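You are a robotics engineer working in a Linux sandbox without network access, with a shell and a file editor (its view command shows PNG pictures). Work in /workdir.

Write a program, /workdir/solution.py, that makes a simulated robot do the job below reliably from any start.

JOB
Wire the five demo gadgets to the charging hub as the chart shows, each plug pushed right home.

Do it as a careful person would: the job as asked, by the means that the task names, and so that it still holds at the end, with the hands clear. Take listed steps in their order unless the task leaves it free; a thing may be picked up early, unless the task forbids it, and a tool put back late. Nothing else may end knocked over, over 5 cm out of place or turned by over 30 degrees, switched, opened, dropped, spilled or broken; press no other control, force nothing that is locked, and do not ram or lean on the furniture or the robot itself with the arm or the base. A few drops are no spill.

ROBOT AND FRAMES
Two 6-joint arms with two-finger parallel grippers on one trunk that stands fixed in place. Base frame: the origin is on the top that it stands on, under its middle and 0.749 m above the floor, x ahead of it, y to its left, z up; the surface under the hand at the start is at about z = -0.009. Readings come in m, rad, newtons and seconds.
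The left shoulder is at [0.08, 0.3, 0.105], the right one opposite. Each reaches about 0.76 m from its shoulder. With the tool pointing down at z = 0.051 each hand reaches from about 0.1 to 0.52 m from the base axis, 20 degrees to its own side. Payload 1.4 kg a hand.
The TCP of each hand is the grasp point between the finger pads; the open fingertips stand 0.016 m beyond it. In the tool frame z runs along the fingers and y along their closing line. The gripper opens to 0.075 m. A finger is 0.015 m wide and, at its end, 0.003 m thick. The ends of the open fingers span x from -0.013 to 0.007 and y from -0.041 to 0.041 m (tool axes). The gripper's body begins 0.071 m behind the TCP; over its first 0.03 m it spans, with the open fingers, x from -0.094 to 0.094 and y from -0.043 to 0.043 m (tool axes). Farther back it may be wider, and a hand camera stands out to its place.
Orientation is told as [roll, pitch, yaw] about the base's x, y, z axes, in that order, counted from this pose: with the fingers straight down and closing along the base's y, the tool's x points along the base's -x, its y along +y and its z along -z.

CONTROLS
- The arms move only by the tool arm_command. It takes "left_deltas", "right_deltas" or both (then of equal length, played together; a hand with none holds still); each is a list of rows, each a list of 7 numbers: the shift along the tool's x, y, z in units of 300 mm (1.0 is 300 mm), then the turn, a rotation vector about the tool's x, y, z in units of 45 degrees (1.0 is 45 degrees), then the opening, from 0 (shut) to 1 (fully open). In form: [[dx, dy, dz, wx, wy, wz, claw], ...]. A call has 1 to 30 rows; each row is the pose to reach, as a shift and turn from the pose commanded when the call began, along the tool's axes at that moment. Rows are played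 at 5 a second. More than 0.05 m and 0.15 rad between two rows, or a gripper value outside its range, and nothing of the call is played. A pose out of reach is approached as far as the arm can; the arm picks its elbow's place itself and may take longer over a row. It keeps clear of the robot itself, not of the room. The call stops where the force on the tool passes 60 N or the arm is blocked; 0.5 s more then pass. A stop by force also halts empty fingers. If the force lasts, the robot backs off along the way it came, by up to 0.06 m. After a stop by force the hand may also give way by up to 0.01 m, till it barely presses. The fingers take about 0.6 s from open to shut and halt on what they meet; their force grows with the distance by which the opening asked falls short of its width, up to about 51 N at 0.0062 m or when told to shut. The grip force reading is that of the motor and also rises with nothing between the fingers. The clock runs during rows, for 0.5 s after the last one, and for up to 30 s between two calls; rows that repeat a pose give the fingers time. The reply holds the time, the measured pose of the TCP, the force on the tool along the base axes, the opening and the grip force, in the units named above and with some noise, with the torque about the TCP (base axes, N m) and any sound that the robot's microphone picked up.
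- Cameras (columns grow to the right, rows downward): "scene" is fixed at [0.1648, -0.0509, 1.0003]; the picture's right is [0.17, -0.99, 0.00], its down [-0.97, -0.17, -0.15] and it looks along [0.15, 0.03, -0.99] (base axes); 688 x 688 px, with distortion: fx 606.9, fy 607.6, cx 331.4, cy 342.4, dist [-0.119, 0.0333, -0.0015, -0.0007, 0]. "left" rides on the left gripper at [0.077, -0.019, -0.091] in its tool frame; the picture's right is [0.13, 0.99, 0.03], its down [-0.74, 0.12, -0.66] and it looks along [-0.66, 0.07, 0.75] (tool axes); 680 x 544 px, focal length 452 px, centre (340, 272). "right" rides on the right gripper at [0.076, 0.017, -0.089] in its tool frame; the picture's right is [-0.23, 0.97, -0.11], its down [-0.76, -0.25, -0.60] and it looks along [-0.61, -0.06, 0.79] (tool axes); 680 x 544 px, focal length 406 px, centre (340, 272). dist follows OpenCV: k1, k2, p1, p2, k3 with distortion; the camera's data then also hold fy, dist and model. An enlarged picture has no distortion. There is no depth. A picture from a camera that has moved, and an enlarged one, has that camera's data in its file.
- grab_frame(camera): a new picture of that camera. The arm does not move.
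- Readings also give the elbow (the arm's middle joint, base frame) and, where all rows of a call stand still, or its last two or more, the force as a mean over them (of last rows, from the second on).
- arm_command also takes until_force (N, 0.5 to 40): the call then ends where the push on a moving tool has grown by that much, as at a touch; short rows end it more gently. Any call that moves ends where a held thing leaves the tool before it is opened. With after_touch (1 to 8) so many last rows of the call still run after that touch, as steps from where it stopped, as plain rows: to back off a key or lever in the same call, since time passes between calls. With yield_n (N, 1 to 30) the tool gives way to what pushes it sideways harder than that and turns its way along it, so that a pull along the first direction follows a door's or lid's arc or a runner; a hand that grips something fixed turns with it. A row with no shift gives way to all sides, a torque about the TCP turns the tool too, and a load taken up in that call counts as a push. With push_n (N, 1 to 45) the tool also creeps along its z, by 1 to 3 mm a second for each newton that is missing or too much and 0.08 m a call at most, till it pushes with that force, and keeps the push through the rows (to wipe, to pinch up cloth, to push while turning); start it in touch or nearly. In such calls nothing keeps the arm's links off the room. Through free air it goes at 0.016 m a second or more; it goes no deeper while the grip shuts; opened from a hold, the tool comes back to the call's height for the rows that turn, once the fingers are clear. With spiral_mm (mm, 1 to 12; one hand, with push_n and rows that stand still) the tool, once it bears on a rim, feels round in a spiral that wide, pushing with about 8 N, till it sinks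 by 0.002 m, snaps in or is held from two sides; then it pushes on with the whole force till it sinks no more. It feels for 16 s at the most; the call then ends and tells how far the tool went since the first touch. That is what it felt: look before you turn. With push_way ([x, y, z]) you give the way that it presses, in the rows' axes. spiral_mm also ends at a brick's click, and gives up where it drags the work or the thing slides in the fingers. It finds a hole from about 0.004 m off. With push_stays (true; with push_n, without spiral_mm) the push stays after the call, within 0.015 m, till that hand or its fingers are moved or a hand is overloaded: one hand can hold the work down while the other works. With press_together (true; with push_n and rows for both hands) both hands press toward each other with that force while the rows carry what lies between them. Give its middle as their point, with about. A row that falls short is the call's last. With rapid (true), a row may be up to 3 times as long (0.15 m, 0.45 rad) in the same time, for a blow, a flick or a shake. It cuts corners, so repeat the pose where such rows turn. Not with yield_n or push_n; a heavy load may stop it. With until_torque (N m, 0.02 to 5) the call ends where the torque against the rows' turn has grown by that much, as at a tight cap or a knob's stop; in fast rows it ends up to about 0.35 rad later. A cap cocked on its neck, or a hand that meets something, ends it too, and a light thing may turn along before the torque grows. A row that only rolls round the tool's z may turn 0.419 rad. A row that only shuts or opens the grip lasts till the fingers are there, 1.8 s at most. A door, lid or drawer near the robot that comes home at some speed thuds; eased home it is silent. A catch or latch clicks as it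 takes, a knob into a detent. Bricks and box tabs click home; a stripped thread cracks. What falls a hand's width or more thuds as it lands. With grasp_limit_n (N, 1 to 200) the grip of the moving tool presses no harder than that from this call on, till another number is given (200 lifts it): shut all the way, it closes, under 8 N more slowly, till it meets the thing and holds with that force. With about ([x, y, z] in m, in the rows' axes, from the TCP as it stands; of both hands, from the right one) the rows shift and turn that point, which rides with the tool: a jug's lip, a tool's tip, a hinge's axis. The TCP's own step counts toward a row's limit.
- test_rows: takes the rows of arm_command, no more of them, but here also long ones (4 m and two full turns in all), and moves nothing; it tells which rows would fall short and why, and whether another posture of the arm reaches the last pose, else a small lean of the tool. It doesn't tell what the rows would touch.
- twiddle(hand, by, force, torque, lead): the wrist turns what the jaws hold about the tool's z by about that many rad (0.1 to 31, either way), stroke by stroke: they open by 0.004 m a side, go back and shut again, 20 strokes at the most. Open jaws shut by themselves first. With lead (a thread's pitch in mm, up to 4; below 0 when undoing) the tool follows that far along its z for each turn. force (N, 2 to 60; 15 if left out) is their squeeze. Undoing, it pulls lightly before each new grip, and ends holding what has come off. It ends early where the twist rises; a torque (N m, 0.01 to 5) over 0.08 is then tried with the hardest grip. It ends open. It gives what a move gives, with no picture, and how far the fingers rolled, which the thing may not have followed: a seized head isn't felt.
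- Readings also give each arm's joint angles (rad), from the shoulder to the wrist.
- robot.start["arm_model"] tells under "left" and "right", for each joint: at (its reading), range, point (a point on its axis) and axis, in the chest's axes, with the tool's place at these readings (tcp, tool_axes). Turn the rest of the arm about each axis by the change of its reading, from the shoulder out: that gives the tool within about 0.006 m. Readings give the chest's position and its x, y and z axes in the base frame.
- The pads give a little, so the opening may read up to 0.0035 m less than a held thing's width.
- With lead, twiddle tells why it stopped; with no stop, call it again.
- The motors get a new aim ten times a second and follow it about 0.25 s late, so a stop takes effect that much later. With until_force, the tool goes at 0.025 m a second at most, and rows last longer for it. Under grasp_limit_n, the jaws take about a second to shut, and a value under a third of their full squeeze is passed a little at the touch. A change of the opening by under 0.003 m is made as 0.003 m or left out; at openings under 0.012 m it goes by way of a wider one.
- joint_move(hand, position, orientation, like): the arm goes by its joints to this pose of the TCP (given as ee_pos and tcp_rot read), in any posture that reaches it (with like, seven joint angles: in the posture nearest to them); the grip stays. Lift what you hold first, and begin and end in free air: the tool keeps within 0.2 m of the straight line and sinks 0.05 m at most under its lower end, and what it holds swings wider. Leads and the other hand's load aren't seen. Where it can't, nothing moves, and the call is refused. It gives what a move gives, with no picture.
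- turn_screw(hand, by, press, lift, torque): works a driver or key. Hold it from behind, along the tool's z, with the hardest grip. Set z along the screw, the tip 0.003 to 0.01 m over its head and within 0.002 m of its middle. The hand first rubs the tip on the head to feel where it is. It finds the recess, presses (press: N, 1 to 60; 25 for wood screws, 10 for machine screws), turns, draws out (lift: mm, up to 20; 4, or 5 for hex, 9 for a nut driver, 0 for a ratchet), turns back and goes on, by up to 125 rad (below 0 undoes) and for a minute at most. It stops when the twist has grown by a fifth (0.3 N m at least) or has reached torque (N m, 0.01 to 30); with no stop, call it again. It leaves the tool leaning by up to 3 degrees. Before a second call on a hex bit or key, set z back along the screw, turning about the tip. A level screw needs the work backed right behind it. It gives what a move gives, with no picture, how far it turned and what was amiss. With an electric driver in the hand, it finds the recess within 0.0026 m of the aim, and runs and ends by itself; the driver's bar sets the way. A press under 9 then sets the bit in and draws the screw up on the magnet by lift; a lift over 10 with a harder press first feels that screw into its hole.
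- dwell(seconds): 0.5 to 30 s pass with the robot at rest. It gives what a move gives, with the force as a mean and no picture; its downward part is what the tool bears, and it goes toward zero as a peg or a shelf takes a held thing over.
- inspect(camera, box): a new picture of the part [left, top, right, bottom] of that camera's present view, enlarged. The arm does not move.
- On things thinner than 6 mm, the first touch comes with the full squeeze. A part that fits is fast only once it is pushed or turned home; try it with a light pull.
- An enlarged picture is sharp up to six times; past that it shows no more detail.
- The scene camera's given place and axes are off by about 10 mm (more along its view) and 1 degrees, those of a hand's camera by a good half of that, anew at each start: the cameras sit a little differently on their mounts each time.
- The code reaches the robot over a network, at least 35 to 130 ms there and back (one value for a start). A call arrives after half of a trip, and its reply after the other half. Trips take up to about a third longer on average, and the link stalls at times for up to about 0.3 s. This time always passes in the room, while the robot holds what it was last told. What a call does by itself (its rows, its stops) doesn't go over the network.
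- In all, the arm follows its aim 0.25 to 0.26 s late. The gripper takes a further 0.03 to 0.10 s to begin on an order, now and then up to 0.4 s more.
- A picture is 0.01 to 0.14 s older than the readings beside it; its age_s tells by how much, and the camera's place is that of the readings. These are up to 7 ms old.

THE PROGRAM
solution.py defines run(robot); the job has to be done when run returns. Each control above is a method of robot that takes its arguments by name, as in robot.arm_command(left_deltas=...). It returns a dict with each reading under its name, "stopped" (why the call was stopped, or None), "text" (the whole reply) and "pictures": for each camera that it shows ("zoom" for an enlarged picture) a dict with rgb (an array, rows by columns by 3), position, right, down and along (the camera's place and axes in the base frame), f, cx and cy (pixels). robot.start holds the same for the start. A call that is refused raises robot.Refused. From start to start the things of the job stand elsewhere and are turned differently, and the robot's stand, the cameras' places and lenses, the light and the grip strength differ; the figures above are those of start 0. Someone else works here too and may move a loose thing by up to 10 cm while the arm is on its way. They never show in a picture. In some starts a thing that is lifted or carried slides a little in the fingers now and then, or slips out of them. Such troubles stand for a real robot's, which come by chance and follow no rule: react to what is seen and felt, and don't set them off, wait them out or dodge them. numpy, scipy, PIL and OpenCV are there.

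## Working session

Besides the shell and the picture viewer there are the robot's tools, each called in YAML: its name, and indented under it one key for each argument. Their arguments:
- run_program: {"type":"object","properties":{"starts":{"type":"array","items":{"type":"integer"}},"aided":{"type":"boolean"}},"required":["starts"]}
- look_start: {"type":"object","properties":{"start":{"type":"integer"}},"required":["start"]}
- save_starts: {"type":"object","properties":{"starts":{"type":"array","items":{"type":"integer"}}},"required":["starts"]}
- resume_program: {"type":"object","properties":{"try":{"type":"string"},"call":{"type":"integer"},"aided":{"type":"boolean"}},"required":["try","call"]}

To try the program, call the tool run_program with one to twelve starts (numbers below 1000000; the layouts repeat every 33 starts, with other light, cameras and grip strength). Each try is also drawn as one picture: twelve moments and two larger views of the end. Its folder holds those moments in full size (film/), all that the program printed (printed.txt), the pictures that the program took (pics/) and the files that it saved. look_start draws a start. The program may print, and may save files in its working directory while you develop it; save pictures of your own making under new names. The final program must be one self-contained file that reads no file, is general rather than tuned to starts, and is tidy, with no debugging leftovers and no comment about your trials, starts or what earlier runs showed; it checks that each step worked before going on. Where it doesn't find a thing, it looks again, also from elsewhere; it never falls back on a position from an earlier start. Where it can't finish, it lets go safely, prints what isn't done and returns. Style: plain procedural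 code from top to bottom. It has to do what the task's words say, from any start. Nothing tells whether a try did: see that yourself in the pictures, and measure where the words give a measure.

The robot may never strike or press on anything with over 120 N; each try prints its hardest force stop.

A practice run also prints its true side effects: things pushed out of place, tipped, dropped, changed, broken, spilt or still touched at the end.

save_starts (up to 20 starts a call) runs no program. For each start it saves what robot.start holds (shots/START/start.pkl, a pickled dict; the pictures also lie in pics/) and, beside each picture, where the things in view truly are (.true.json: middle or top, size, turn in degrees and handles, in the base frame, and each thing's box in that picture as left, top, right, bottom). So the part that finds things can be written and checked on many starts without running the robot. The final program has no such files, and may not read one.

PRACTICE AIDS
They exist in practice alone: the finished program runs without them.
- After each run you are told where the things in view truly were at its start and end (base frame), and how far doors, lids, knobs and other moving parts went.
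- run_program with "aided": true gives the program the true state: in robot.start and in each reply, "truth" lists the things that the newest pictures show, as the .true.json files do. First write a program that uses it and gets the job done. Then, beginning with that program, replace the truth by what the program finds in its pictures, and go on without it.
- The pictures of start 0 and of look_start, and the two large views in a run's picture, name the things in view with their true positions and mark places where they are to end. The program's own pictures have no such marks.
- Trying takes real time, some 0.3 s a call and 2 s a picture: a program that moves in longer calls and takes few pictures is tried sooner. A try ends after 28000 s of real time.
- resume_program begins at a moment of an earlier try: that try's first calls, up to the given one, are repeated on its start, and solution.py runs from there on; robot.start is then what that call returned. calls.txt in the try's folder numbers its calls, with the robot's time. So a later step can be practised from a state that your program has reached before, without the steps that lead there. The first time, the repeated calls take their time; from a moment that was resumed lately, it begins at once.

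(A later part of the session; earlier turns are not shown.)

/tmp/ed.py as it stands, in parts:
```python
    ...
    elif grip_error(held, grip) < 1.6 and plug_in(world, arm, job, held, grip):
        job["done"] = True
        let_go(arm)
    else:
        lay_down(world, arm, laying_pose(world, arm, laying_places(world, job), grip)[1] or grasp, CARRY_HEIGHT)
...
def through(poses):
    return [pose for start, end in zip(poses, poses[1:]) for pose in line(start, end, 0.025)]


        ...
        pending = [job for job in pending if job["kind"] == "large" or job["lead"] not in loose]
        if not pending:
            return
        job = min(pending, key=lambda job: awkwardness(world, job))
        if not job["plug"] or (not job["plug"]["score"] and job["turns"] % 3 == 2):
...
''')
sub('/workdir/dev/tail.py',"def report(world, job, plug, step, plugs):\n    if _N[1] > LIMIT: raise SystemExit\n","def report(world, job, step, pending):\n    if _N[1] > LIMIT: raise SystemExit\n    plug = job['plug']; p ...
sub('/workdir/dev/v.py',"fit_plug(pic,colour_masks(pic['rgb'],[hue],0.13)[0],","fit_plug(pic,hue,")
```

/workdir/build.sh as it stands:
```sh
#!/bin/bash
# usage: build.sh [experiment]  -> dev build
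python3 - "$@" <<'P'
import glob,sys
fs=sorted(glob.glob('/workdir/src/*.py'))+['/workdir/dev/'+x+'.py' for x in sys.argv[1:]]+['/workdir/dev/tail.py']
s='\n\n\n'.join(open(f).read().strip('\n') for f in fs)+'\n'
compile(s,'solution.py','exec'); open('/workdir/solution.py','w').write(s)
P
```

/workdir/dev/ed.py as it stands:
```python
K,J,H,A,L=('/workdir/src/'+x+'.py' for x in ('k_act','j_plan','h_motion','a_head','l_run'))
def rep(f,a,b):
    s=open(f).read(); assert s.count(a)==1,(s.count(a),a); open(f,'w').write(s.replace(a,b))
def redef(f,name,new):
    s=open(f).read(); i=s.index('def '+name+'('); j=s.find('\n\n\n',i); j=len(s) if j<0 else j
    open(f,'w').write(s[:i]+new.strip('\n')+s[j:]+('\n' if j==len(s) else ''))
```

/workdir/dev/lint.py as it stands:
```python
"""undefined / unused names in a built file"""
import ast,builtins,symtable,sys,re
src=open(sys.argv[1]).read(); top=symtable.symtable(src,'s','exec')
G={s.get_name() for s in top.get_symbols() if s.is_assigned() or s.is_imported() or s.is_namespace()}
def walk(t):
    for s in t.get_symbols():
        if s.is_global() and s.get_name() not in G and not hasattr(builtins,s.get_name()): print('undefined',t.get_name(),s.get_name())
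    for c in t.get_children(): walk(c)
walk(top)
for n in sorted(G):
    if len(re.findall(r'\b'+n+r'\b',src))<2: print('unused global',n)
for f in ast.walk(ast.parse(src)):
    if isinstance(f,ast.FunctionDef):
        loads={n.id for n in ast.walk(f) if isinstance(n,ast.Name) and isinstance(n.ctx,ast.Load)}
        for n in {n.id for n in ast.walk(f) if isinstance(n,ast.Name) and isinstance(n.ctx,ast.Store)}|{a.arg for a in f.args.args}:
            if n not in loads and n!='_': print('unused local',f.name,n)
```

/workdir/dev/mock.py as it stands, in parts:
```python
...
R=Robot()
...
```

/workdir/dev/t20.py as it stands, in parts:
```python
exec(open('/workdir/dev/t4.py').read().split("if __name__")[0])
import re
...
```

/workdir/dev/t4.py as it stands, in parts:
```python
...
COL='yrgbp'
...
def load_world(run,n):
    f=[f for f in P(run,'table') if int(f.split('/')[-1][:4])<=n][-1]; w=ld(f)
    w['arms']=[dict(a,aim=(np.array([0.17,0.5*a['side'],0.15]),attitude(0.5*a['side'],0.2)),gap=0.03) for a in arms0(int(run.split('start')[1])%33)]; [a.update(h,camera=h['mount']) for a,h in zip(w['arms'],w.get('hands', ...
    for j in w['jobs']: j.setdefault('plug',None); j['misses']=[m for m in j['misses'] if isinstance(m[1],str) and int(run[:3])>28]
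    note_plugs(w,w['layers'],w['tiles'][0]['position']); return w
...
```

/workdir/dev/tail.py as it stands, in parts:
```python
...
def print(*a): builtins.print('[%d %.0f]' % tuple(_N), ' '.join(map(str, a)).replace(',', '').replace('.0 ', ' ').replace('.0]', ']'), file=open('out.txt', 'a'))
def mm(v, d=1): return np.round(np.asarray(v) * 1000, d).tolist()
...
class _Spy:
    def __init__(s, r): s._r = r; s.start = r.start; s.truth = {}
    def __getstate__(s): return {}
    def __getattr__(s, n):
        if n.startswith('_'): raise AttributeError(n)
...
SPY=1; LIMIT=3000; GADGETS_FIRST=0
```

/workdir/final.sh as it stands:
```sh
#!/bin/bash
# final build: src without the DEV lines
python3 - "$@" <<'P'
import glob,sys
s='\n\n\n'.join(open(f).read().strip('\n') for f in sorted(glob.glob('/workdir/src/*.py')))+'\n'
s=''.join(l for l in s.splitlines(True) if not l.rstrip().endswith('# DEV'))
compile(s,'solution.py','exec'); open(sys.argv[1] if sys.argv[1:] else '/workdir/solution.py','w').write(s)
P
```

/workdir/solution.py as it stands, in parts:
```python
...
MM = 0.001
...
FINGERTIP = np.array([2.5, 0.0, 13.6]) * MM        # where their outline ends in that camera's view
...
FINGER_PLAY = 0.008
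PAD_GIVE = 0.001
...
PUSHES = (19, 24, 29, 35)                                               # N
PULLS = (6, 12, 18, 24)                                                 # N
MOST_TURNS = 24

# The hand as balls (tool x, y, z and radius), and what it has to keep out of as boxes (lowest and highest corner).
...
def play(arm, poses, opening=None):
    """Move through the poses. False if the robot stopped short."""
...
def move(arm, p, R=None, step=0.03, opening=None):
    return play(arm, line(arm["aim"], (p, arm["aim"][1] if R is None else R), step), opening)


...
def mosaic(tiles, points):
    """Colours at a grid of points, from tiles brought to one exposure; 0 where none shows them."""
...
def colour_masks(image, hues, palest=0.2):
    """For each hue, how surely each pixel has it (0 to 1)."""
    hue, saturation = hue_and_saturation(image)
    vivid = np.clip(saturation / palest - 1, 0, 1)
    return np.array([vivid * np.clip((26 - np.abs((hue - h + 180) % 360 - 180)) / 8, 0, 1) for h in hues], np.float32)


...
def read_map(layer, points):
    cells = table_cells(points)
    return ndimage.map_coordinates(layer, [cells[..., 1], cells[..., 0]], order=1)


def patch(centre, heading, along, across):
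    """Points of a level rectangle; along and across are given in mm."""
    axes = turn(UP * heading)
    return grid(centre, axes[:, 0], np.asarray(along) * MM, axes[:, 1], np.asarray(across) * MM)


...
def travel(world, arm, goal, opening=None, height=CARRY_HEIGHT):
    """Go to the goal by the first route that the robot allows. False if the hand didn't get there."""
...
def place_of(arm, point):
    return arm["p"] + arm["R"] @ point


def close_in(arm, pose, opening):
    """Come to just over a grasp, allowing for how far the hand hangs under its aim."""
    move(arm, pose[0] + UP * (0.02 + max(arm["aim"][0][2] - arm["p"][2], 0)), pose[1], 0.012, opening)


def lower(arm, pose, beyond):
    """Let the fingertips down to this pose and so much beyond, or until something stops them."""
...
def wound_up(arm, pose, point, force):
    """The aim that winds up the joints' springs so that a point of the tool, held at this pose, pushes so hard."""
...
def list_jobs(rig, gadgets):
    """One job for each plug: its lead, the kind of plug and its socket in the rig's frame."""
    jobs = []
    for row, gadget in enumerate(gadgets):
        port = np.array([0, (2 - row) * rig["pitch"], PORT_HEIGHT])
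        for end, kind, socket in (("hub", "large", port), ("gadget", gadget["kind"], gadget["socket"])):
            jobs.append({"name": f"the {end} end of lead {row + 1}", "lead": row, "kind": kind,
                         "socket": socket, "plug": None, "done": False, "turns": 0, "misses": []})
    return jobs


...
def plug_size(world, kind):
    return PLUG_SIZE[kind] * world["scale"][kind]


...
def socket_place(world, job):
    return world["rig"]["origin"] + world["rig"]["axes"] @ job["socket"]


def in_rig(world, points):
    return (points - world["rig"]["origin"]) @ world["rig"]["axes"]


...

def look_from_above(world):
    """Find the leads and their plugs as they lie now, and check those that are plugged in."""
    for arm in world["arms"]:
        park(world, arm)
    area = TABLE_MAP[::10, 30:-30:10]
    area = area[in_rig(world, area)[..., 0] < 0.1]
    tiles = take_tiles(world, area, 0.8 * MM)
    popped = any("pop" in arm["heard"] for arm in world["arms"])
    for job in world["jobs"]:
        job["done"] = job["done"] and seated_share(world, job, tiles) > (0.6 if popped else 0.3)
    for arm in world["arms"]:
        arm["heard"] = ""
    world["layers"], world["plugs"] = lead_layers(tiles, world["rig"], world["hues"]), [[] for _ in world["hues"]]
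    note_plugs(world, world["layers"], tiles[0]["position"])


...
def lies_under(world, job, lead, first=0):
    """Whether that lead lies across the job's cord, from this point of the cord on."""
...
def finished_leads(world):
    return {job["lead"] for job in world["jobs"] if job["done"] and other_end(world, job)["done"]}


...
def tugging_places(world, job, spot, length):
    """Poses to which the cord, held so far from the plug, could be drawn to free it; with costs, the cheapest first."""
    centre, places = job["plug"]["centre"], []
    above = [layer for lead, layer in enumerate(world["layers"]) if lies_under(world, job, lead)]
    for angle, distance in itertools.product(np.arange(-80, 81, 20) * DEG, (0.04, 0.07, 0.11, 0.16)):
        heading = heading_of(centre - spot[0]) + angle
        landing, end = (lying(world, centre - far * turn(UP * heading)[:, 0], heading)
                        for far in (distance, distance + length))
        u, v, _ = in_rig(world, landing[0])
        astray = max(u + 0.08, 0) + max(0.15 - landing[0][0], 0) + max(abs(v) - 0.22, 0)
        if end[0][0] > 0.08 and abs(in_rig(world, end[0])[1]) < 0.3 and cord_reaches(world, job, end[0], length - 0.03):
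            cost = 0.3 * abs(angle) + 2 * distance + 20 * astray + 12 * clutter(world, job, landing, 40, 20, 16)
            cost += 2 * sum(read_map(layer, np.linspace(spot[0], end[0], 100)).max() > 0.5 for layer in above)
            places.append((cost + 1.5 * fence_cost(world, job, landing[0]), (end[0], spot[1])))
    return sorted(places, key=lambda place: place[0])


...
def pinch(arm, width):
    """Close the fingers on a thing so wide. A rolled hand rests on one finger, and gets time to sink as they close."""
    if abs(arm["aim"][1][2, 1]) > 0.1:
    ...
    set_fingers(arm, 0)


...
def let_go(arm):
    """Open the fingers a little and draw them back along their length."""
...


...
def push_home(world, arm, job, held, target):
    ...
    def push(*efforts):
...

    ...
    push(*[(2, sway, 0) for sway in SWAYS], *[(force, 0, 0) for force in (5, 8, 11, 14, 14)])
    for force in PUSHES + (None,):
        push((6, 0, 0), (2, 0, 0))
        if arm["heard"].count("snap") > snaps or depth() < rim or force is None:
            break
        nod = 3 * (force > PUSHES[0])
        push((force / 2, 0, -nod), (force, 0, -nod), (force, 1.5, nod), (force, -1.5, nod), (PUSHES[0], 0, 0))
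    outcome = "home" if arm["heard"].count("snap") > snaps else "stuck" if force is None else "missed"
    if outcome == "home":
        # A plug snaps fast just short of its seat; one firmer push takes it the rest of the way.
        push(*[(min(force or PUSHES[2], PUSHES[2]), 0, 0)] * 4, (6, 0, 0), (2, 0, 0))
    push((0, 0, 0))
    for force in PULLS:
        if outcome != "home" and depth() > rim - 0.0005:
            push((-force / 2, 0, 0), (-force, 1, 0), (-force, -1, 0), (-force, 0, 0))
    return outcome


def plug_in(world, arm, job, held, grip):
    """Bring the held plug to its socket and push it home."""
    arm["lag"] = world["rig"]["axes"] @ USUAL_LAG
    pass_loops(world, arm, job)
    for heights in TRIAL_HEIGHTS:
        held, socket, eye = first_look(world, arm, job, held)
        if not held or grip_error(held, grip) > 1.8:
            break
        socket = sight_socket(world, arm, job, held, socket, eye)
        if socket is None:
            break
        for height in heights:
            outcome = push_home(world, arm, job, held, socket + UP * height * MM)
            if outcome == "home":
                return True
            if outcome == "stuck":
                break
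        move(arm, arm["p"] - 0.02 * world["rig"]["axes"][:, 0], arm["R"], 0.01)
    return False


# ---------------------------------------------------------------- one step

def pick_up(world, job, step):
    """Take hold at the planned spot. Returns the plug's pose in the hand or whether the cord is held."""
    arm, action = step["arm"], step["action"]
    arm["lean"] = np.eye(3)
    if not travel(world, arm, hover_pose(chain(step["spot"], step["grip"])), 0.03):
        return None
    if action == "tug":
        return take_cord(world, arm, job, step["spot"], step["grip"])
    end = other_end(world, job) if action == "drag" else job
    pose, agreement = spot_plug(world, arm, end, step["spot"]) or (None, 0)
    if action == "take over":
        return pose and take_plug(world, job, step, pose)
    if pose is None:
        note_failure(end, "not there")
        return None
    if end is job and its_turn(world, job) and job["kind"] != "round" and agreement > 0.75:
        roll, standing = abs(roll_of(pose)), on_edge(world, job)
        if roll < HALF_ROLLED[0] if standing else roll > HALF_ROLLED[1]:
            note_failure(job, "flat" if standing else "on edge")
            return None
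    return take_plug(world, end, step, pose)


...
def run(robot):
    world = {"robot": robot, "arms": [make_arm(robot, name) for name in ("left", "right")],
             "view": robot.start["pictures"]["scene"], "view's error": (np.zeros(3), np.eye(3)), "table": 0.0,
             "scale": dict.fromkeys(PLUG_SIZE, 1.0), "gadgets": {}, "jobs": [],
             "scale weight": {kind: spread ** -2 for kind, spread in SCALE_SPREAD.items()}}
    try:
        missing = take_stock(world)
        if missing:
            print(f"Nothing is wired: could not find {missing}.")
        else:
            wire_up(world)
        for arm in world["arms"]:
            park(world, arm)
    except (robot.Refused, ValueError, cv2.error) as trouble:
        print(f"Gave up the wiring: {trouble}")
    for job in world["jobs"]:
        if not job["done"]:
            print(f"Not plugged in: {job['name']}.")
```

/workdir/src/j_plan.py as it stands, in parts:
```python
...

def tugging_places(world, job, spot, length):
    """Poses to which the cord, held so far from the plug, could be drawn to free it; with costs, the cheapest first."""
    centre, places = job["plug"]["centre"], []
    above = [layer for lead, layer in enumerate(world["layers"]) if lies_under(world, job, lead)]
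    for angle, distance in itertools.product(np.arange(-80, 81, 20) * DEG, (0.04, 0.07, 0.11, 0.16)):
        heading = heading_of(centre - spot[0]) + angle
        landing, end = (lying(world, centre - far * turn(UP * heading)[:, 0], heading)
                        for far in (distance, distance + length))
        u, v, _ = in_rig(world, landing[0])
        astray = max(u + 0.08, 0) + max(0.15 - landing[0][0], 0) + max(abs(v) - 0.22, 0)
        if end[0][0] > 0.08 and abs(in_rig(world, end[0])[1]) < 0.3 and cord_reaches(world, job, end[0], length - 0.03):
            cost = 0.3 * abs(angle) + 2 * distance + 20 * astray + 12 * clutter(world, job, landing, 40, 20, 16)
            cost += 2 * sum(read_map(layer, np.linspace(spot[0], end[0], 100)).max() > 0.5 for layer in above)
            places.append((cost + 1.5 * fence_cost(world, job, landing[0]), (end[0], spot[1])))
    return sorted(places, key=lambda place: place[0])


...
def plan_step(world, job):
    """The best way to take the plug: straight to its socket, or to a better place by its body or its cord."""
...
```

```bash
cd /workdir && python3 - <<'E'
exec(open('dev/ed.py').read())
rep(K,'''    if outcome == "home":
        # A plug snaps fast just short of its seat; one firmer push takes it the rest of the way.
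        push(*[(min(force or PUSHES[2], PUSHES[2]), 0, 0)] * 4, (6, 0, 0), (2, 0, 0))
''','')
rep(K,'''        move(arm, arm["p"] - 0.02 * world["rig"]["axes"][:, 0], arm["R"], 0.01)
    return False
''','''        move(arm, arm["p"] - 0.02 * world["rig"]["axes"][:, 0], arm["R"], 0.01)
    return False


def seat_firmly(world, arm, job):
    """Push the held plug to the bottom of its socket, as it may have snapped fast just short of that."""
    rest, inward = arm["aim"], world["rig"]["axes"][:, 0]
    before = place_of(arm, FINGERTIP)  # DEV
    play(arm, through([rest] + [wound_up(arm, rest, FINGERTIP, force * inward) for force in FIRM_PUSH]))
    print("  firm", mm((place_of(arm, FINGERTIP) - before) @ world["rig"]["axes"]), mm(arm["gap"]))  # DEV
    job.update(done=True, hold=(arm, arm["p"], arm["R"]), seat=None)


def seat_again(world, job):
    """Take a plug that its cord has drawn out a little, just where the hand let go of it, and push it back."""
    (arm, p, R), width = job["hold"], plug_size(world, job["kind"])[1]
    grasp = p - 0.002 * world["rig"]["axes"][:, 0], R
    job["pushes"] += 1
    print("AGAIN", job["name"], mm(job["drawn"]))  # DEV
    if travel(world, arm, (grasp[0] - 0.05 * R[:, 2], R), width + 1.5 * FINGER_PLAY):
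        close_in(arm, grasp, arm["opening"])
        lower(arm, grasp, -0.001)
        pinch(arm, width)
        print("  regrip", mm(arm["gap"] + PAD_GIVE - width))  # DEV
        if arm["gap"] + PAD_GIVE > width - 0.0015:
            seat_firmly(world, arm, job)
        let_go(arm)
''')
rep(K,'''        job["done"] = True
        let_go(arm)
''','''        seat_firmly(world, arm, job)
        let_go(arm)
''')
rep(A,'''PULLS = (6, 12, 18, 24) ''','''FIRM_PUSH = (29, 29, 29, 29, 6, 2, 0)                                   # N
PULLS = (6, 12, 18, 24) ''')
rep(A,'''MOST_TURNS = 24
''','''SEAT_PLAY = 0.9 * MM                               # a plug that has come out farther is pushed back
MOST_TURNS = 24
''')
rep(J,'''def look_from_above(world):''','''def note_seat(world, job, tiles):
    """Note how far both ends of a plug's body have come out since it was first seen in its socket."""
    along = np.arange(-80, 40, 0.2)
    area = patch(socket_place(world, job), world["rig"]["heading"], along, np.arange(-60, 61))
    mask = colour_masks(mosaic(tiles, area), [world["hues"][job["lead"]]])[0]
    body = along[(ndimage.grey_opening(mask[:, 45:76], (25, 8)).max(1) > 0.5) & (np.abs(along + 14) < 25)] * MM
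    job["drawn"] = 0
    if len(body):
        job["seat"] = job["seat"] or (body[0], body[-1])
        job["drawn"] = min(job["seat"] - body[[0, -1]])


def look_from_above(world):''')
rep(J,'''> (0.6 if popped else 0.3)
''','''> (0.6 if popped else 0.3)
        if job["done"]:
            note_seat(world, job, tiles)
''')
rep(J,'''    above = [layer for lead, layer in enumerate(world["layers"]) if lies_under(world, job, lead)]
''','''    above = [layer for lead, layer in enumerate(world["layers"])
             if lies_under(world, job, lead) or lead in finished_leads(world)]
''')
rep(J,'''            cost += 2 * sum(read_map(layer, np.linspace(spot[0], end[0], 100)).max() > 0.5 for layer in above)
''','''            # The nearer to the sockets, the higher the cords hang, and the more surely the hand would hook them.
            way = np.linspace(spot[0], end[0], 100)
            risk = np.interp(in_rig(world, way)[:, 0], [-0.11, -0.07], [2, 5])
            cost += sum(np.max(risk * (read_map(layer, way).ravel() > 0.5)) for layer in above)
''')
rep(L,'''        if not pending:
            return
''','''        loose = [job for job in world["jobs"] if job["done"] and job["drawn"] > SEAT_PLAY and job["pushes"] < 2]
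        if not pending: print("DRAWN", mm([j["drawn"] for j in world["jobs"]])); loose = loose or [j for j in world["jobs"] if j["done"] and j["pushes"] < ALL_AGAIN]  # DEV
        if loose and not pending:
            seat_again(world, loose[0])
            continue
        if not pending:
            return
''')
rep(L,'''            print(f"Not plugged in: {job['name']}.")
''','''            print(f"Not plugged in: {job['name']}.")
        elif job["drawn"] > SEAT_PLAY:
            print(f"Plugged in, but not right home: {job['name']}.")
''')
import glob
f=[f for f in glob.glob('src/*.py') if '"turns": 0, "misses": []' in open(f).read()][0]
rep(f,'''"socket": socket, "plug": None, "done": False, "turns": 0, "misses": []})''','''"socket": socket, "plug": None, "done": False, "turns": 0, "misses": [], "drawn": 0,
                         "pushes": 0})''')
rep('dev/tail.py','SPY=1;','ALL_AGAIN=1; SPY=1;')
E
grep -n -B8 -A3 '"drawn": 0' src/*.py | cut -d- -f3-; grep -n "def read_map" -A4 solution.py; cat dev/mock.py; ./final.sh /tmp/f.py && python3 dev/lint.py /tmp/f.py
```

```text
def list_jobs(rig, gadgets):
    """One job for each plug: its lead, the kind of plug and its socket in the rig's frame."""
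    jobs = []
    for row, gadget in enumerate(gadgets):
        port = np.array([0, (2 - row) * rig["pitch"], PORT_HEIGHT])
        for end, kind, socket in (("hub", "large", port), ("gadget", gadget["kind"], gadget["socket"])):
            jobs.append({"name": f"the {end} end of lead {row + 1}", "lead": row, "kind": kind,
src/i_survey.py:114:                         "socket": socket, "plug": None, "done": False, "turns": 0, "misses": [], "drawn": 0,
                         "pushes": 0})
    return jobs

405:def read_map(layer, points):
406-    cells = table_cells(points)
407-    return ndimage.map_coordinates(layer, [cells[..., 1], cells[..., 0]], order=1)
408-
409-
"""Smoke test of solution.py's control flow with a fake robot and faked perception results."""
import pickle,os,sys,random,numpy as np
os.makedirs('/tmp/mock',exist_ok=True); os.chdir('/tmp/mock'); os.system('rm -f /tmp/mock/*')
G={'__name__':'x'}; exec(compile(open('/workdir/solution.py').read(),'/workdir/solution.py','exec'),G)
G['dump']=lambda *a:None
random.seed(int(sys.argv[1]) if len(sys.argv)>1 else 0)
D=pickle.load(open('/workdir/runs/017_start0/D.pkl','rb')); S=D['start']
Rot=G['Rotation']
class Robot:
    start=S
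    class Refused(Exception): pass
    def __init__(s):
        s.A={n:G['make_arm'](s,n) for n in('left','right')}; s.t=0; s.w=0.0141
    def reply(s,text=''):
        r=dict(S,t=s.t,text=text,stopped=None)
        for n,a in s.A.items():
            r[n+'_ee_pos']=a['p'].tolist(); r[n+'_tcp_rot']=Rot.from_matrix(a['R']@G['FINGERS_DOWN']).as_euler('xyz').tolist(); r[n+'_gripper_width']=a['gap']
        return r
    def arm_command(s,**k):
        for n,a in s.A.items():
            rows=k.get(n+'_deltas')
            if rows is None: continue
            assert 1<=len(rows)<=30
            x=np.vstack([np.zeros(7),rows]); assert (x[:,6]>=0).all() and (x[:,6]<=1).all()
            assert np.linalg.norm(np.diff(x[:,:3],axis=0),axis=1).max()*0.3<0.05
            W=Rot.from_rotvec(x[:,3:6]*np.pi/4); assert (W[:-1].inv()*W[1:]).magnitude().max()<0.15
            a['p'],a['R']=a['p']+a['R']@x[-1,:3]*0.3,a['R']@W[-1].as_matrix(); a['gap']=x[-1,6]*0.075 or s.w; s.t+=0.5+0.2*len(rows)
        return s.reply('heard: snap' if random.random()<0.15 else 'heard: pop' if random.random()<0.005 else '')
    def test_rows(s,**k):
        (n,rows),=k.items(); assert 1<=len(rows)<=30
        return {'text':n[:-7]+' hand would fall short' if random.random()<0.05 else 'ok'}
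    def dwell(s,**k): return s.reply()
    def cam(s,c): return S['pictures']['scene'] if c=='scene' else G['moved'](s.A[c]['camera'],(s.A[c]['p'],s.A[c]['R']))
    def grab_frame(s,camera): return {'text':'','pictures':{camera:s.cam(camera)}}
    def inspect(s,camera,box): return {'text':'','pictures':{'zoom':D['chart'] if camera=='scene' else s.cam(camera)}}
R=Robot()
def fake(name,f,real=2):
    o=G[name]; n=[0]
    def g(*a,**k):
        n[0]+=1
        if n[0]<=real or random.random()<0.01: o(*a,**k)
        return f(*a,**k)
    G[name]=g
def cache(name,key):
    o=G[name]; c={}
    def g(*a):
        k=key(*a)
        if k not in c: c[k]=o(*a)
        return c[k]
    G[name]=g
ok=lambda p=0.93: random.random()<p
fake('take_tiles',lambda *a:D['tiles'])
cache('lead_layers',lambda t,*a:len(t)); cache('find_plugs',lambda o,*a:float(o.sum()))
fake('joint_errors',lambda *a:(np.array([[1,-2,0,2,4,3,-4]]*2)*0.0175,(np.zeros(3),np.eye(3))),1); fake('fingertip_offset',lambda *a:np.zeros(3)); fake('lean_of_hand',lambda *a:np.zeros(3))
fake('find_ports',lambda p,rig:(rig['origin']+[0,0,0.019],0.9),1)
fake('find_socket',lambda p,rig,kind,sc,e,*a:(e,0.9-0.1*random.random() if ok() else 0.3))
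ref=pickle.load(open('/workdir/dev/ref.pkl','rb'))
fake('read_label',lambda p,rig,s:ref[[1,2,-1,0,-2].index(round((s-rig['origin'])@rig['axes'][:,1]/0.105))])
def fp(p,m,size,start,*a,**k):
    return (*start,0.9 if ok(0.96) else 0.1)
fake('fit_plug',fp,5)
_co=G['carry_out']
def co(w,j,*a): R.w={'round':0.0100,'small':0.012,'large':0.0143}[j['kind']]; return _co(w,j,*a)
G['carry_out']=co
def ts(p,m,c,e,r): return e if ok() else None
fake('thickest_spot',ts)
def tc(*a): R.w=0.003; return ok(0.7)
fake('take_cord',tc,9)
fake('wound_up',lambda arm,pose,*a:(pose[0]-arm['lag'],pose[1]),30)
fake('seated_share',lambda *a:1.0 if ok(0.995) else 0.0,3)
G['LIMIT']=1e9; G['GADGETS_FIRST']=0
G['run'](R)
os.system("grep -c . out.txt 2>/dev/null && grep -E 'RESULT|Not|OUT OF|TIGHT|LOOK' out.txt | cut -c1-60 | awk '{print $3,$NF}' | sort | uniq -c")
```

```bash
cd /workdir && python3 - <<'E'
exec(open('dev/ed.py').read())
rep('src/i_survey.py','''"lead": row, "kind": kind,
                         "socket": socket, "plug": None, "done": False, "turns": 0, "misses": [], "drawn": 0,
                         "pushes": 0})''','''"lead": row, "kind": kind, "socket": socket,
                         "plug": None, "done": False, "turns": 0, "misses": [], "drawn": 0, "pushes": 0})''')
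E
./build.sh && (timeout 550 python3 dev/mock.py 2>&1 | tail -5; grep -E "AGAIN|DRAWN|regrip|firm|Trace|Error" /tmp/mock/out.txt | tail -8 | cut -c1-150) > /tmp/a.txt &
cd /workdir && cat > dev/t25.py <<'E'
"""t25.py : old and new tugging_places on the tug/drag steps of earlier runs"""
import sys,re; A=sys.argv[1:]; __name__='x'
exec(open('/workdir/dev/t4.py').read())
s=open('/workdir/dev/snap/063/j_plan.py').read(); i=s.index('def tugging_places'); new=tugging_places; exec(s[i:s.find('\n\n\n',i)]); old=tugging_places
_p=print; print=lambda *a,**k:None
for f in sorted(glob.glob(f'/workdir/runs/{A[0]}_*/out.txt')):
    run=f.split('/')[-2]
    if run.endswith('start71'): continue
    for l in open(f):
        m=re.match(r"\[(\d+) .*JOB (\w+) (\w+) .*\('(tug|drag)'",l)
        if not m: continue
        w=load_world(run,int(m[1])); j=[j for j in w['jobs'] if COL[j['lead']]==m[2][0] and j['kind']==m[3]][0]; r=[]
        for tugging_places in (old,new):
            st=j['plug'] and plan_step(w,j); r.append(st and (st['action'],round(float(st['cost']),1),'lay' in st and mm(st['lay'][0][:2],0)))
        _p(run,m[1],m[2],m[3],r[0][:2] if r[0]==r[1] and r[0] else r,flush=True)
E
timeout 560 python3 dev/t25.py '04[89]' > /tmp/b.txt 2>&1; wait; cat /tmp/a.txt; wc -l < /tmp/b.txt; grep -E '\[|Error' /tmp/b.txt
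```

```text
1591
      2 Not 3.
      2 Not 5.
    131 RESULT False
     10 RESULT True
[4309 3455]   regrip -7.0
[4314 3461] DRAWN [0 0 0 0 0 0 0 0 0 0]
[4314 3461] AGAIN the hub end of lead 4 0
[4322 3470]   regrip -11.3
[4326 3477] DRAWN [0 0 0 0 0 0 0 0 0 0]
[4326 3477] AGAIN the gadget end of lead 4 0
[4334 3486]   regrip -9.0
[4338 3493] DRAWN [0 0 0 0 0 0 0 0 0 0]
26
049_start53 540 purple large [('tug', 4.1, [286.0, -247.0]), ('plug in', 4.5, False)]
```

run_program:
  starts: [86,81,91,104,87,88,89,92]

```text
start 86: the program ran to its end; ended at 238 s after 209 calls; force stops 0; side effects: none; picture: runs/064_start86/film.png
truly, at the start (base frame, m): yellow lead middle [0.295, 0.061, -0.004]; yellow large plug middle [0.275, 0.231, -0.003], turned 7.0 degrees; yellow round plug middle [0.313, -0.11, -0.001], turned -176.0 degrees; red lead middle [0.226, -0.143, -0.004]; red large plug middle [0.154, 0.013, -0.003], turned 25.0 degrees; red small plug middle [0.297, -0.298, -0.003], turned -155.0 degrees; green lead middle [0.327, -0.005, -0.004]; green large plug middle [0.33, 0.166, -0.003], turned -2.0 degrees; green round plug middle [0.32, -0.177, -0.001], turned 173.0 degrees; blue lead middle [0.212, -0.021, -0.002]; blue large plug middle [0.218, 0.15, -0.003], turned 0.0 degrees; blue small plug middle [0.216, -0.19, -0.003], turned -173.0 degrees; purple lead middle [0.225, 0.054, -0.001]; purple large plug middle [0.246, 0.213, -0.001], turned -13.0 degrees; purple small plug middle [0.277, -0.079, -0.001], turned -153.0 degrees; camera module middle [0.394, -0.415, 0.008], turned -87.0 degrees
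truly, at the end (base frame, m): yellow lead middle [0.251, 0.014, -0.003]; yellow large plug middle [0.262, 0.184, -0.003], turned -7.0 degrees; yellow round plug middle [0.257, -0.158, -0.001], turned -172.0 degrees; red lead middle [0.226, -0.143, -0.005]; red large plug middle [0.154, 0.012, -0.003], turned 25.0 degrees; red small plug middle [0.297, -0.298, -0.003], turned -156.0 degrees; green lead middle [0.27, -0.113, 0.001]; green large plug middle [0.341, 0.008, 0.012], turned -87.0 degrees; green round plug middle [0.252, -0.281, -0.001], turned 167.0 degrees; blue lead middle [0.213, -0.021, -0.002]; blue large plug middle [0.218, 0.15, -0.003], turned 0.0 degrees; blue small plug middle [0.216, -0.19, -0.003], turned -173.0 degrees; purple lead middle [0.226, 0.054, -0.001]; purple large plug middle [0.247, 0.213, -0.001], turned -14.0 degrees; purple small plug middle [0.277, -0.079, -0.001], turned -154.0 degrees; front cover middle [0.264, -0.448, 0.003], turned -52.0 degrees
[0], name), 'wb'))
                       ~~~~~~~~~~~^^^^^^^^^^^^^^^^^^^^^^^^^^^^^^^^^^^^^^^^^^^^^^
_pickle.PicklingError: Can't pickle <class '<run_path>._Spy'>: import of module '<run_path>' failed

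start 81: the program ran to its end; ended at 159 s after 142 calls; force stops 0; side effects: none; picture: runs/064_start81/film.png
truly, at the start (base frame, m): yellow lead middle [0.313, -0.006, -0.001]; yellow large plug middle [0.293, 0.156, 0.001], turned 10.0 degrees; yellow round plug middle [0.28, -0.17, 0.002], turned 164.0 degrees; red lead middle [0.144, 0.009, -0.001]; red large plug middle [0.227, 0.118, 0.001], turned -89.0 degrees; red small plug middle [0.163, -0.152, 0.001], turned -164.0 degrees; green lead middle [0.319, -0.083, 0.0]; green large plug middle [0.387, 0.071, 0.001], turned -31.0 degrees; green round plug middle [0.313, -0.248, 0.002], turned -168.0 degrees; blue lead middle [0.235, -0.111, -0.001]; blue large plug middle [0.288, 0.045, 0.001], turned -24.0 degrees; blue small plug middle [0.267, -0.262, 0.001], turned -156.0 degrees; purple lead middle [0.359, -0.118, -0.001]; purple large plug middle [0.405, 0.042, 0.001], turned -7.0 degrees; purple small plug middle [0.36, -0.265, 0.001], turned -142.0 degrees; camera module middle [0.346, -0.48, 0.011], turned -100.0 degrees
truly, at the end (base frame, m): yellow lead middle [0.312, -0.006, -0.001]; yellow large plug middle [0.293, 0.156, 0.001], turned 10.0 degrees; yellow round plug middle [0.279, -0.171, 0.002], turned 164.0 degrees; red lead middle [0.144, 0.009, -0.001]; red large plug middle [0.227, 0.118, 0.001], turned -89.0 degrees; red small plug middle [0.163, -0.152, 0.001], turned -164.0 degrees; green lead middle [0.295, -0.112, 0.009]; green large plug middle [0.388, -0.056, 0.017], turned -100.0 degrees; green round plug middle [0.316, -0.26, 0.003], turned -172.0 degrees; blue lead middle [0.235, -0.111, -0.001]; blue large plug middle [0.288, 0.045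, 0.001], turned -24.0 degrees; blue small plug middle [0.267, -0.262, 0.001], turned -156.0 degrees; purple lead middle [0.359, -0.118, -0.001]; purple large plug middle [0.405, 0.042, 0.001], turned -7.0 degrees; purple small plug middle [0.36, -0.267, 0.001], turned -143.0 degrees; front cover middle [0.219, -0.482, 0.006], turned -128.0 degrees
[0], name), 'wb'))
                       ~~~~~~~~~~~^^^^^^^^^^^^^^^^^^^^^^^^^^^^^^^^^^^^^^^^^^^^^^
_pickle.PicklingError: Can't pickle <class '<run_path>._Spy'>: import of module '<run_path>' failed

start 91: the program ran to its end; ended at 191 s after 155 calls; force stops 0; side effects: none; picture: runs/064_start91/film.png
truly, at the start (base frame, m): yellow lead middle [0.335, 0.101, -0.004]; yellow large plug middle [0.385, 0.264, -0.003], turned -17.0 degrees; yellow round plug middle [0.285, -0.065, -0.001], turned 163.0 degrees; red lead middle [0.178, 0.084, -0.005]; red large plug middle [0.12, 0.242, -0.003], turned 18.0 degrees; red small plug middle [0.187, -0.081, -0.003], turned 164.0 degrees; green lead middle [0.354, 0.035, -0.002]; green large plug middle [0.34, 0.202, -0.002], turned 11.0 degrees; green round plug middle [0.357, -0.121, 0.0], turned -132.0 degrees; blue lead middle [0.241, 0.05, -0.005]; blue large plug middle [0.247, 0.219, -0.003], turned -3.0 degrees; blue small plug middle [0.237, -0.119, -0.003], turned 166.0 degrees; purple lead middle [0.361, 0.138, 0.003]; purple large plug middle [0.353, 0.307, -0.003], turned -2.0 degrees; purple small plug middle [0.391, -0.026, 0.032], turned -165.0 degrees; front cover middle [0.164, -0.387, 0.003], turned -106.0 degrees
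truly, at the end (base frame, m): yellow lead middle [0.334, 0.099, -0.003]; yellow large plug middle [0.384, 0.262, -0.003], turned -18.0 degrees; yellow round plug middle [0.285, -0.068, -0.001], turned 163.0 degrees; red lead middle [0.178, 0.084, -0.005]; red large plug middle [0.12, 0.242, -0.003], turned 18.0 degrees; red small plug middle [0.187, -0.081, -0.003], turned 164.0 degrees; green lead middle [0.308, -0.039, 0.0]; green large plug middle [0.38, 0.03, 0.012], turned -105.0 degrees; green round plug middle [0.23, -0.17, 0.0], turned 164.0 degrees; blue lead middle [0.241, 0.05, -0.005]; blue large plug middle [0.247, 0.219, -0.003], turned -3.0 degrees; blue small plug middle [0.237, -0.119, -0.003], turned 166.0 degrees; purple lead middle [0.35, 0.122, -0.005]; purple large plug middle [0.355, 0.292, -0.003], turned -1.0 degrees; purple small plug middle [0.337, -0.048, -0.001], turned 173.0 degrees; chassis middle [0.157, -0.496, 0.004], turned -88.0 degrees
[0], name), 'wb'))
                       ~~~~~~~~~~~^^^^^^^^^^^^^^^^^^^^^^^^^^^^^^^^^^^^^^^^^^^^^^
_pickle.PicklingError: Can't pickle <class '<run_path>._Spy'>: import of module '<run_path>' failed

start 104: the program ran to its end; ended at 231 s after 200 calls; force stops 0; side effects: none; picture: runs/064_start104/film.png
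truly, at the start (base frame, m): yellow lead middle [0.269, -0.057, 0.004]; yellow large plug middle [0.216, 0.081, 0.004], turned 27.0 degrees; yellow round plug middle [0.309, -0.219, 0.003], turned -171.0 degrees; red lead middle [0.164, -0.188, 0.001]; red large plug middle [0.131, -0.031, 0.002], turned -8.0 degrees; red small plug middle [0.254, -0.312, 0.004], turned -126.0 degrees; green lead middle [0.271, -0.137, 0.003]; green large plug middle [0.171, -0.012, 0.002], turned 59.0 degrees; green round plug middle [0.314, -0.301, 0.003], turned -172.0 degrees; blue lead middle [0.245, -0.131, 0.003]; blue large plug middle [0.21, 0.018, 0.002], turned 27.0 degrees; blue small plug middle [0.164, -0.25, 0.002], turned 114.0 degrees; purple lead middle [0.251, -0.084, 0.002]; purple large plug middle [0.306, 0.058, 0.004], turned -56.0 degrees; purple small plug middle [0.226, -0.251, 0.002], turned 173.0 degrees; camera module middle [0.329, -0.499, 0.012], turned -92.0 degrees
truly, at the end (base frame, m): yellow lead middle [0.228, -0.033, 0.005]; yellow large plug middle [0.229, 0.115, 0.003], turned 6.0 degrees; yellow round plug middle [0.194, -0.195, 0.004], turned 157.0 degrees; red lead middle [0.164, -0.188, 0.001]; red large plug middle [0.131, -0.031, 0.002], turned -8.0 degrees; red small plug middle [0.254, -0.312, 0.004], turned -126.0 degrees; green lead middle [0.223, -0.178, 0.005]; green large plug middle [0.311, -0.073, 0.017], turned -92.0 degrees; green round plug middle [0.199, -0.344, 0.003], turned 167.0 degrees; blue lead middle [0.243, -0.129, 0.003]; blue large plug middle [0.209, 0.021, 0.002], turned 29.0 degrees; blue small plug middle [0.164, -0.253, 0.002], turned 117.0 degrees; purple lead middle [0.242, -0.083, 0.001]; purple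 large plug middle [0.266, 0.068, 0.003], turned -40.0 degrees; purple small plug middle [0.225, -0.251, 0.002], turned 173.0 degrees; front cover middle [0.205, -0.51, 0.007], turned -114.0 degrees
[0], name), 'wb'))
                       ~~~~~~~~~~~^^^^^^^^^^^^^^^^^^^^^^^^^^^^^^^^^^^^^^^^^^^^^^
_pickle.PicklingError: Can't pickle <class '<run_path>._Spy'>: import of module '<run_path>' failed

start 87: the program ran to its end; ended at 259 s after 241 calls; force stops 0; side effects: none; picture: runs/064_start87/film.png
truly, at the start (base frame, m): yellow lead middle [0.342, 0.121, 0.001]; yellow large plug middle [0.335, 0.292, 0.002], turned 2.0 degrees; yellow round plug middle [0.349, -0.053, 0.004], turned -177.0 degrees; red lead middle [0.335, -0.104, 0.002]; red large plug middle [0.361, 0.061, 0.003], turned -12.0 degrees; red small plug middle [0.385, -0.243, 0.003], turned -125.0 degrees; green lead middle [0.337, 0.01, 0.002]; green large plug middle [0.327, 0.181, 0.002], turned 2.0 degrees; green round plug middle [0.352, -0.163, 0.004], turned -174.0 degrees; blue lead middle [0.271, -0.189, 0.001]; blue large plug middle [0.284, -0.021, 0.002], turned -9.0 degrees; blue small plug middle [0.309, -0.348, 0.003], turned -154.0 degrees; purple lead middle [0.22, -0.107, 0.001]; purple large plug middle [0.178, 0.034, 0.002], turned 48.0 degrees; purple small plug middle [0.155, -0.256, 0.003], turned 147.0 degrees; camera module middle [0.414, -0.446, 0.013], turned -88.0 degrees
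truly, at the end (base frame, m): yellow lead middle [0.286, 0.105, 0.004]; yellow large plug middle [0.346, 0.264, 0.002], turned -12.0 degrees; yellow round plug middle [0.205, -0.049, 0.005], turned 152.0 degrees; red lead middle [0.296, -0.083, 0.002]; red large plug middle [0.284, 0.086, 0.003], turned 3.0 degrees; red small plug middle [0.303, -0.25, 0.003], turned -170.0 degrees; green lead middle [0.255, -0.114, 0.001]; green large plug middle [0.299, 0.051, 0.002], turned -23.0 degrees; green round plug middle [0.23, -0.286, 0.004], turned 173.0 degrees; blue lead middle [0.285, -0.179, 0.006]; blue large plug middle [0.369, -0.066, 0.019], turned -88.0 degrees; blue small plug middle [0.304, -0.338, 0.003], turned -162.0 degrees; purple lead middle [0.219, -0.107, 0.001]; purple large plug middle [0.179, 0.036, 0.002], turned 46.0 degrees; purple small plug middle [0.156, -0.256, 0.003], turned 146.0 degrees; front cover middle [0.282, -0.49, 0.008], turned -84.0 degrees
[0], name), 'wb'))
                       ~~~~~~~~~~~^^^^^^^^^^^^^^^^^^^^^^^^^^^^^^^^^^^^^^^^^^^^^^
_pickle.PicklingError: Can't pickle <class '<run_path>._Spy'>: import of module '<run_path>' failed

start 88: the program ran to its end; ended at 209 s after 179 calls; force stops 0; side effects: none; picture: runs/064_start88/film.png
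truly, at the start (base frame, m): yellow lead middle [0.303, 0.138, -0.006]; yellow large plug middle [0.355, 0.301, -0.004], turned -18.0 degrees; yellow round plug middle [0.25, -0.027, -0.002], turned 162.0 degrees; red lead middle [0.103, 0.025, -0.006]; red large plug middle [0.165, 0.166, -0.004], turned -43.0 degrees; red small plug middle [0.118, -0.131, -0.004], turned 177.0 degrees; green lead middle [0.304, 0.082, -0.005]; green large plug middle [0.285, 0.25, -0.004], turned 5.0 degrees; green round plug middle [0.329, -0.084, -0.002], turned 177.0 degrees; blue lead middle [0.211, -0.09, -0.006]; blue large plug middle [0.24, 0.079, -0.004], turned -10.0 degrees; blue small plug middle [0.182, -0.258, -0.004], turned 170.0 degrees; purple lead middle [0.191, 0.028, -0.006]; purple large plug middle [0.237, 0.191, -0.004], turned -21.0 degrees; purple small plug middle [0.186, -0.139, -0.004], turned -173.0 degrees; camera module middle [0.31, -0.428, 0.006], turned -98.0 degrees
truly, at the end (base frame, m): yellow lead middle [0.226, 0.031, 0.004]; yellow large plug middle [0.348, 0.081, 0.012], turned -98.0 degrees; yellow round plug middle [0.261, -0.086, -0.002], turned -127.0 degrees; red lead middle [0.103, 0.025, -0.006]; red large plug middle [0.165, 0.166, -0.004], turned -43.0 degrees; red small plug middle [0.118, -0.131, -0.004], turned 177.0 degrees; green lead middle [0.172, -0.033, -0.003]; green large plug middle [0.223, 0.118, -0.004], turned -25.0 degrees; green round plug middle [0.213, -0.178, -0.001], turned -151.0 degrees; blue lead middle [0.211, -0.09, -0.006]; blue large plug middle [0.24, 0.079, -0.004], turned -10.0 degrees; blue small plug middle [0.182, -0.258, -0.004], turned 170.0 degrees; purple lead middle [0.19, 0.028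, -0.006]; purple large plug middle [0.236, 0.191, -0.004], turned -21.0 degrees; purple small plug middle [0.186, -0.139, -0.004], turned -173.0 degrees; chassis middle [0.178, -0.536, 0.002], turned -98.0 degrees
[0], name), 'wb'))
                       ~~~~~~~~~~~^^^^^^^^^^^^^^^^^^^^^^^^^^^^^^^^^^^^^^^^^^^^^^
_pickle.PicklingError: Can't pickle <class '<run_path>._Spy'>: import of module '<run_path>' failed

start 89: the program ran to its end; ended at 233 s after 194 calls; force stops 0; side effects: none; picture: runs/064_start89/film.png
truly, at the start (base frame, m): yellow lead middle [0.245, 0.097, -0.001]; yellow large plug middle [0.305, 0.252, 0.001], turned -35.0 degrees; yellow round plug middle [0.258, -0.056, 0.003], turned -138.0 degrees; red lead middle [0.205, -0.013, 0.0]; red large plug middle [0.183, 0.157, 0.001], turned 7.0 degrees; red small plug middle [0.218, -0.183, 0.001], turned -177.0 degrees; green lead middle [0.314, -0.055, -0.001]; green large plug middle [0.336, 0.112, 0.001], turned -20.0 degrees; green round plug middle [0.348, -0.22, 0.003], turned -160.0 degrees; blue lead middle [0.16, 0.03, 0.001]; blue large plug middle [0.256, 0.167, 0.001], turned -39.0 degrees; blue small plug middle [0.141, -0.126, 0.001], turned -165.0 degrees; purple lead middle [0.198, 0.076, -0.001]; purple large plug middle [0.228, 0.244, 0.001], turned -7.0 degrees; purple small plug middle [0.164, -0.091, 0.001], turned 171.0 degrees; camera module middle [0.389, -0.405, 0.012], turned -88.0 degrees
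truly, at the end (base frame, m): yellow lead middle [0.247, 0.096, -0.001]; yellow large plug middle [0.305, 0.252, 0.001], turned -35.0 degrees; yellow round plug middle [0.259, -0.059, 0.003], turned -142.0 degrees; red lead middle [0.202, -0.013, 0.0]; red large plug middle [0.183, 0.157, 0.001], turned 7.0 degrees; red small plug middle [0.217, -0.183, 0.001], turned -174.0 degrees; green lead middle [0.254, -0.087, 0.005]; green large plug middle [0.346, 0.019, 0.017], turned -88.0 degrees; green round plug middle [0.267, -0.249, 0.003], turned -164.0 degrees; blue lead middle [0.16, 0.03, 0.001]; blue large plug middle [0.256, 0.167, 0.001], turned -39.0 degrees; blue small plug middle [0.141, -0.126, 0.001], turned -165.0 degrees; purple lead middle [0.197, 0.076, -0.001]; purple large plug middle [0.228, 0.244, 0.001], turned -7.0 degrees; purple small plug middle [0.164, -0.091, 0.001], turned 171.0 degrees; chassis middle [0.272, -0.55, 0.008], turned -85.0 degrees
[0], name), 'wb'))
                       ~~~~~~~~~~~^^^^^^^^^^^^^^^^^^^^^^^^^^^^^^^^^^^^^^^^^^^^^^
_pickle.PicklingError: Can't pickle <class '<run_path>._Spy'>: import of module '<run_path>' failed

start 92: the program ran to its end; ended at 229 s after 190 calls; force stops 0; side effects: none; picture: runs/064_start92/film.png
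truly, at the start (base frame, m): yellow lead middle [0.312, 0.093, 0.002]; yellow large plug middle [0.326, 0.256, 0.004], turned 24.0 degrees; yellow round plug middle [0.29, -0.074, 0.005], turned -176.0 degrees; red lead middle [0.167, -0.017, 0.002]; red large plug middle [0.187, 0.143, 0.004], turned -23.0 degrees; red small plug middle [0.151, -0.185, 0.004], turned 170.0 degrees; green lead middle [0.36, -0.082, 0.002]; green large plug middle [0.326, 0.074, 0.004], turned 49.0 degrees; green round plug middle [0.321, -0.231, 0.005], turned 147.0 degrees; blue lead middle [0.225, -0.097, 0.002]; blue large plug middle [0.247, 0.072, 0.004], turned -6.0 degrees; blue small plug middle [0.207, -0.266, 0.004], turned 172.0 degrees; purple lead middle [0.216, 0.078, 0.002]; purple large plug middle [0.207, 0.245, 0.004], turned 17.0 degrees; purple small plug middle [0.206, -0.092, 0.004], turned 178.0 degrees; camera module middle [0.366, -0.422, 0.014], turned -92.0 degrees
truly, at the end (base frame, m): yellow lead middle [0.272, 0.048, 0.003]; yellow large plug middle [0.245, 0.215, 0.004], turned 14.0 degrees; yellow round plug middle [0.273, -0.124, 0.005], turned 177.0 degrees; red lead middle [0.167, -0.017, 0.002]; red large plug middle [0.187, 0.143, 0.004], turned -23.0 degrees; red small plug middle [0.151, -0.185, 0.004], turned 170.0 degrees; green lead middle [0.287, 0.029, 0.003]; green large plug middle [0.291, 0.193, 0.004], turned 12.0 degrees; green round plug middle [0.292, -0.133, 0.005], turned -179.0 degrees; blue lead middle [0.234, -0.129, 0.006]; blue large plug middle [0.353, -0.038, 0.019], turned -92.0 degrees; blue small plug middle [0.194, -0.287, 0.004], turned 179.0 degrees; purple lead middle [0.216, 0.078, 0.002]; purple large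 plug middle [0.207, 0.245, 0.004], turned 17.0 degrees; purple small plug middle [0.205, -0.092, 0.004], turned 175.0 degrees; chassis middle [0.24, -0.547, 0.01], turned -81.0 degrees
[0], name), 'wb'))
                       ~~~~~~~~~~~^^^^^^^^^^^^^^^^^^^^^^^^^^^^^^^^^^^^^^^^^^^^^^
_pickle.PicklingError: Can't pickle <class '<run_path>._Spy'>: import of module '<run_path>' failed
```

```bash
cd /workdir && python3 - <<'E'
exec(open('dev/ed.py').read())
rep('dev/tail.py',"    def __getstate__(s): return {}\n","    def __reduce_ex__(s, p): return dict, ()\n")
E
for f in runs/064_*/out.txt; do echo $f | cut -c10-18 | tr '\n' ' '; grep -E "push home|firm|STOPPED|pop" $f | sed 's/.*\(([^(]*) *\)$/\1/' | tr '\n' ' '; echo; done
```

```text
start104/ (2 8.3 -1.4 0.4)  [193 223]   firm [-0 -0 0.1] 14.0 
start81/o (2 8.5 0.5 0.6)  [134 151]   firm [0 -0.1 -0] 15.2 
start86/o (2 9 0.2 0.6)  [200 229]   firm [-0 0.1 -0.3] 14.9 
start87/o (2 9.3 0.3 -0.2)  [233 252] STOPPED ['(right hand): the arm was blocked (hand on something outside); the com'] [357 -67 33] [233 252]   firm [0.1 -0.5 0.4] 15.0 
start88/o (2 8.7 -0.3 0.5)  [172 201] STOPPED ['(left hand): the arm was blocked; the commanded pose is now the measur'] [335 81 22] [172 201]   firm [-1.9 0 0.7] 14.4 
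start89/o (2 9.2 0.3 -0.4)  [188 226]   firm [0.3 -0.1 0.1] 15.0 
start91/o (2 8.6 -0.4 0.2)  [148 183]   firm [-0 0.2 0] 14.4 
start92/o (2 8.9 -1.5 -0.7)  [183 221]   firm [-0 0.2 -0.4] 14.3 
```

```bash
cd /workdir && python3 - <<'E'
import glob,re,collections
C=collections.Counter()
for f in sorted(glob.glob('runs/0[34]*_*/out.txt')):
    blocked=False
    for l in open(f):
        if ' poke ' in l: blocked=False
        if 'STOPPED' in l: blocked=l[l.find('):')+3:][:50]
        if ' push ' in l:
            fs=[float(x) for x in re.findall(r'\((-?[\d.]+) ',l)]
            if fs: C[max(fs),str(blocked)]+=1
for k in sorted(C): print(k,C[k])
E
grep -h "push home" runs/064_start8[78]/out.txt
```

```text
(2.0, 'False') 290
(19.0, 'False') 332
(24.0, 'False') 236
(29.0, 'False') 18
(29.0, 'the arm was blocked; the commanded pose is now the') 8
(35.0, 'False') 6
(35.0, 'the arm was blocked (hand on something outside); t') 1
(35.0, 'the arm was blocked; the commanded pose is now the') 7
[231 248]   push home (2 7.1 -2.3 2.3) (2 4.3 0.3 0.0) (19 12.4 -3.1 3.1) (2 9.3 0.3 -0.2) 
[170 198]   push home (2 10.9 1 2.1) (2 8.7 -0.3 0.5) 
```

```bash
cd /workdir && python3 - <<'E'
exec(open('dev/ed.py').read())
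rep(A,'FIRM_PUSH = (29, 29, 29, 29, 6, 2, 0)    ','FIRM_PUSH = (25, 25, 25, 6, 2, 0)        ')
E
grep -n "FIRM_PUSH\|reduce_ex" src/*.py dev/tail.py | cut -c1-140; ./build.sh; python3 - <<'E'
import runpy,pickle
G=runpy.run_path('/workdir/solution.py')
class R: start={}
print(len(pickle.dumps({'a':G['_Spy'](R)})))
E
```

```text
src/a_head.py:56:FIRM_PUSH = (25, 25, 25, 6, 2, 0)                                       # N
src/k_act.py:387:    play(arm, through([rest] + [wound_up(arm, rest, FINGERTIP, force * inward) for force in FIRM_PUSH]))
dev/tail.py:11:    def __reduce_ex__(s, p): return dict, ()
42
```

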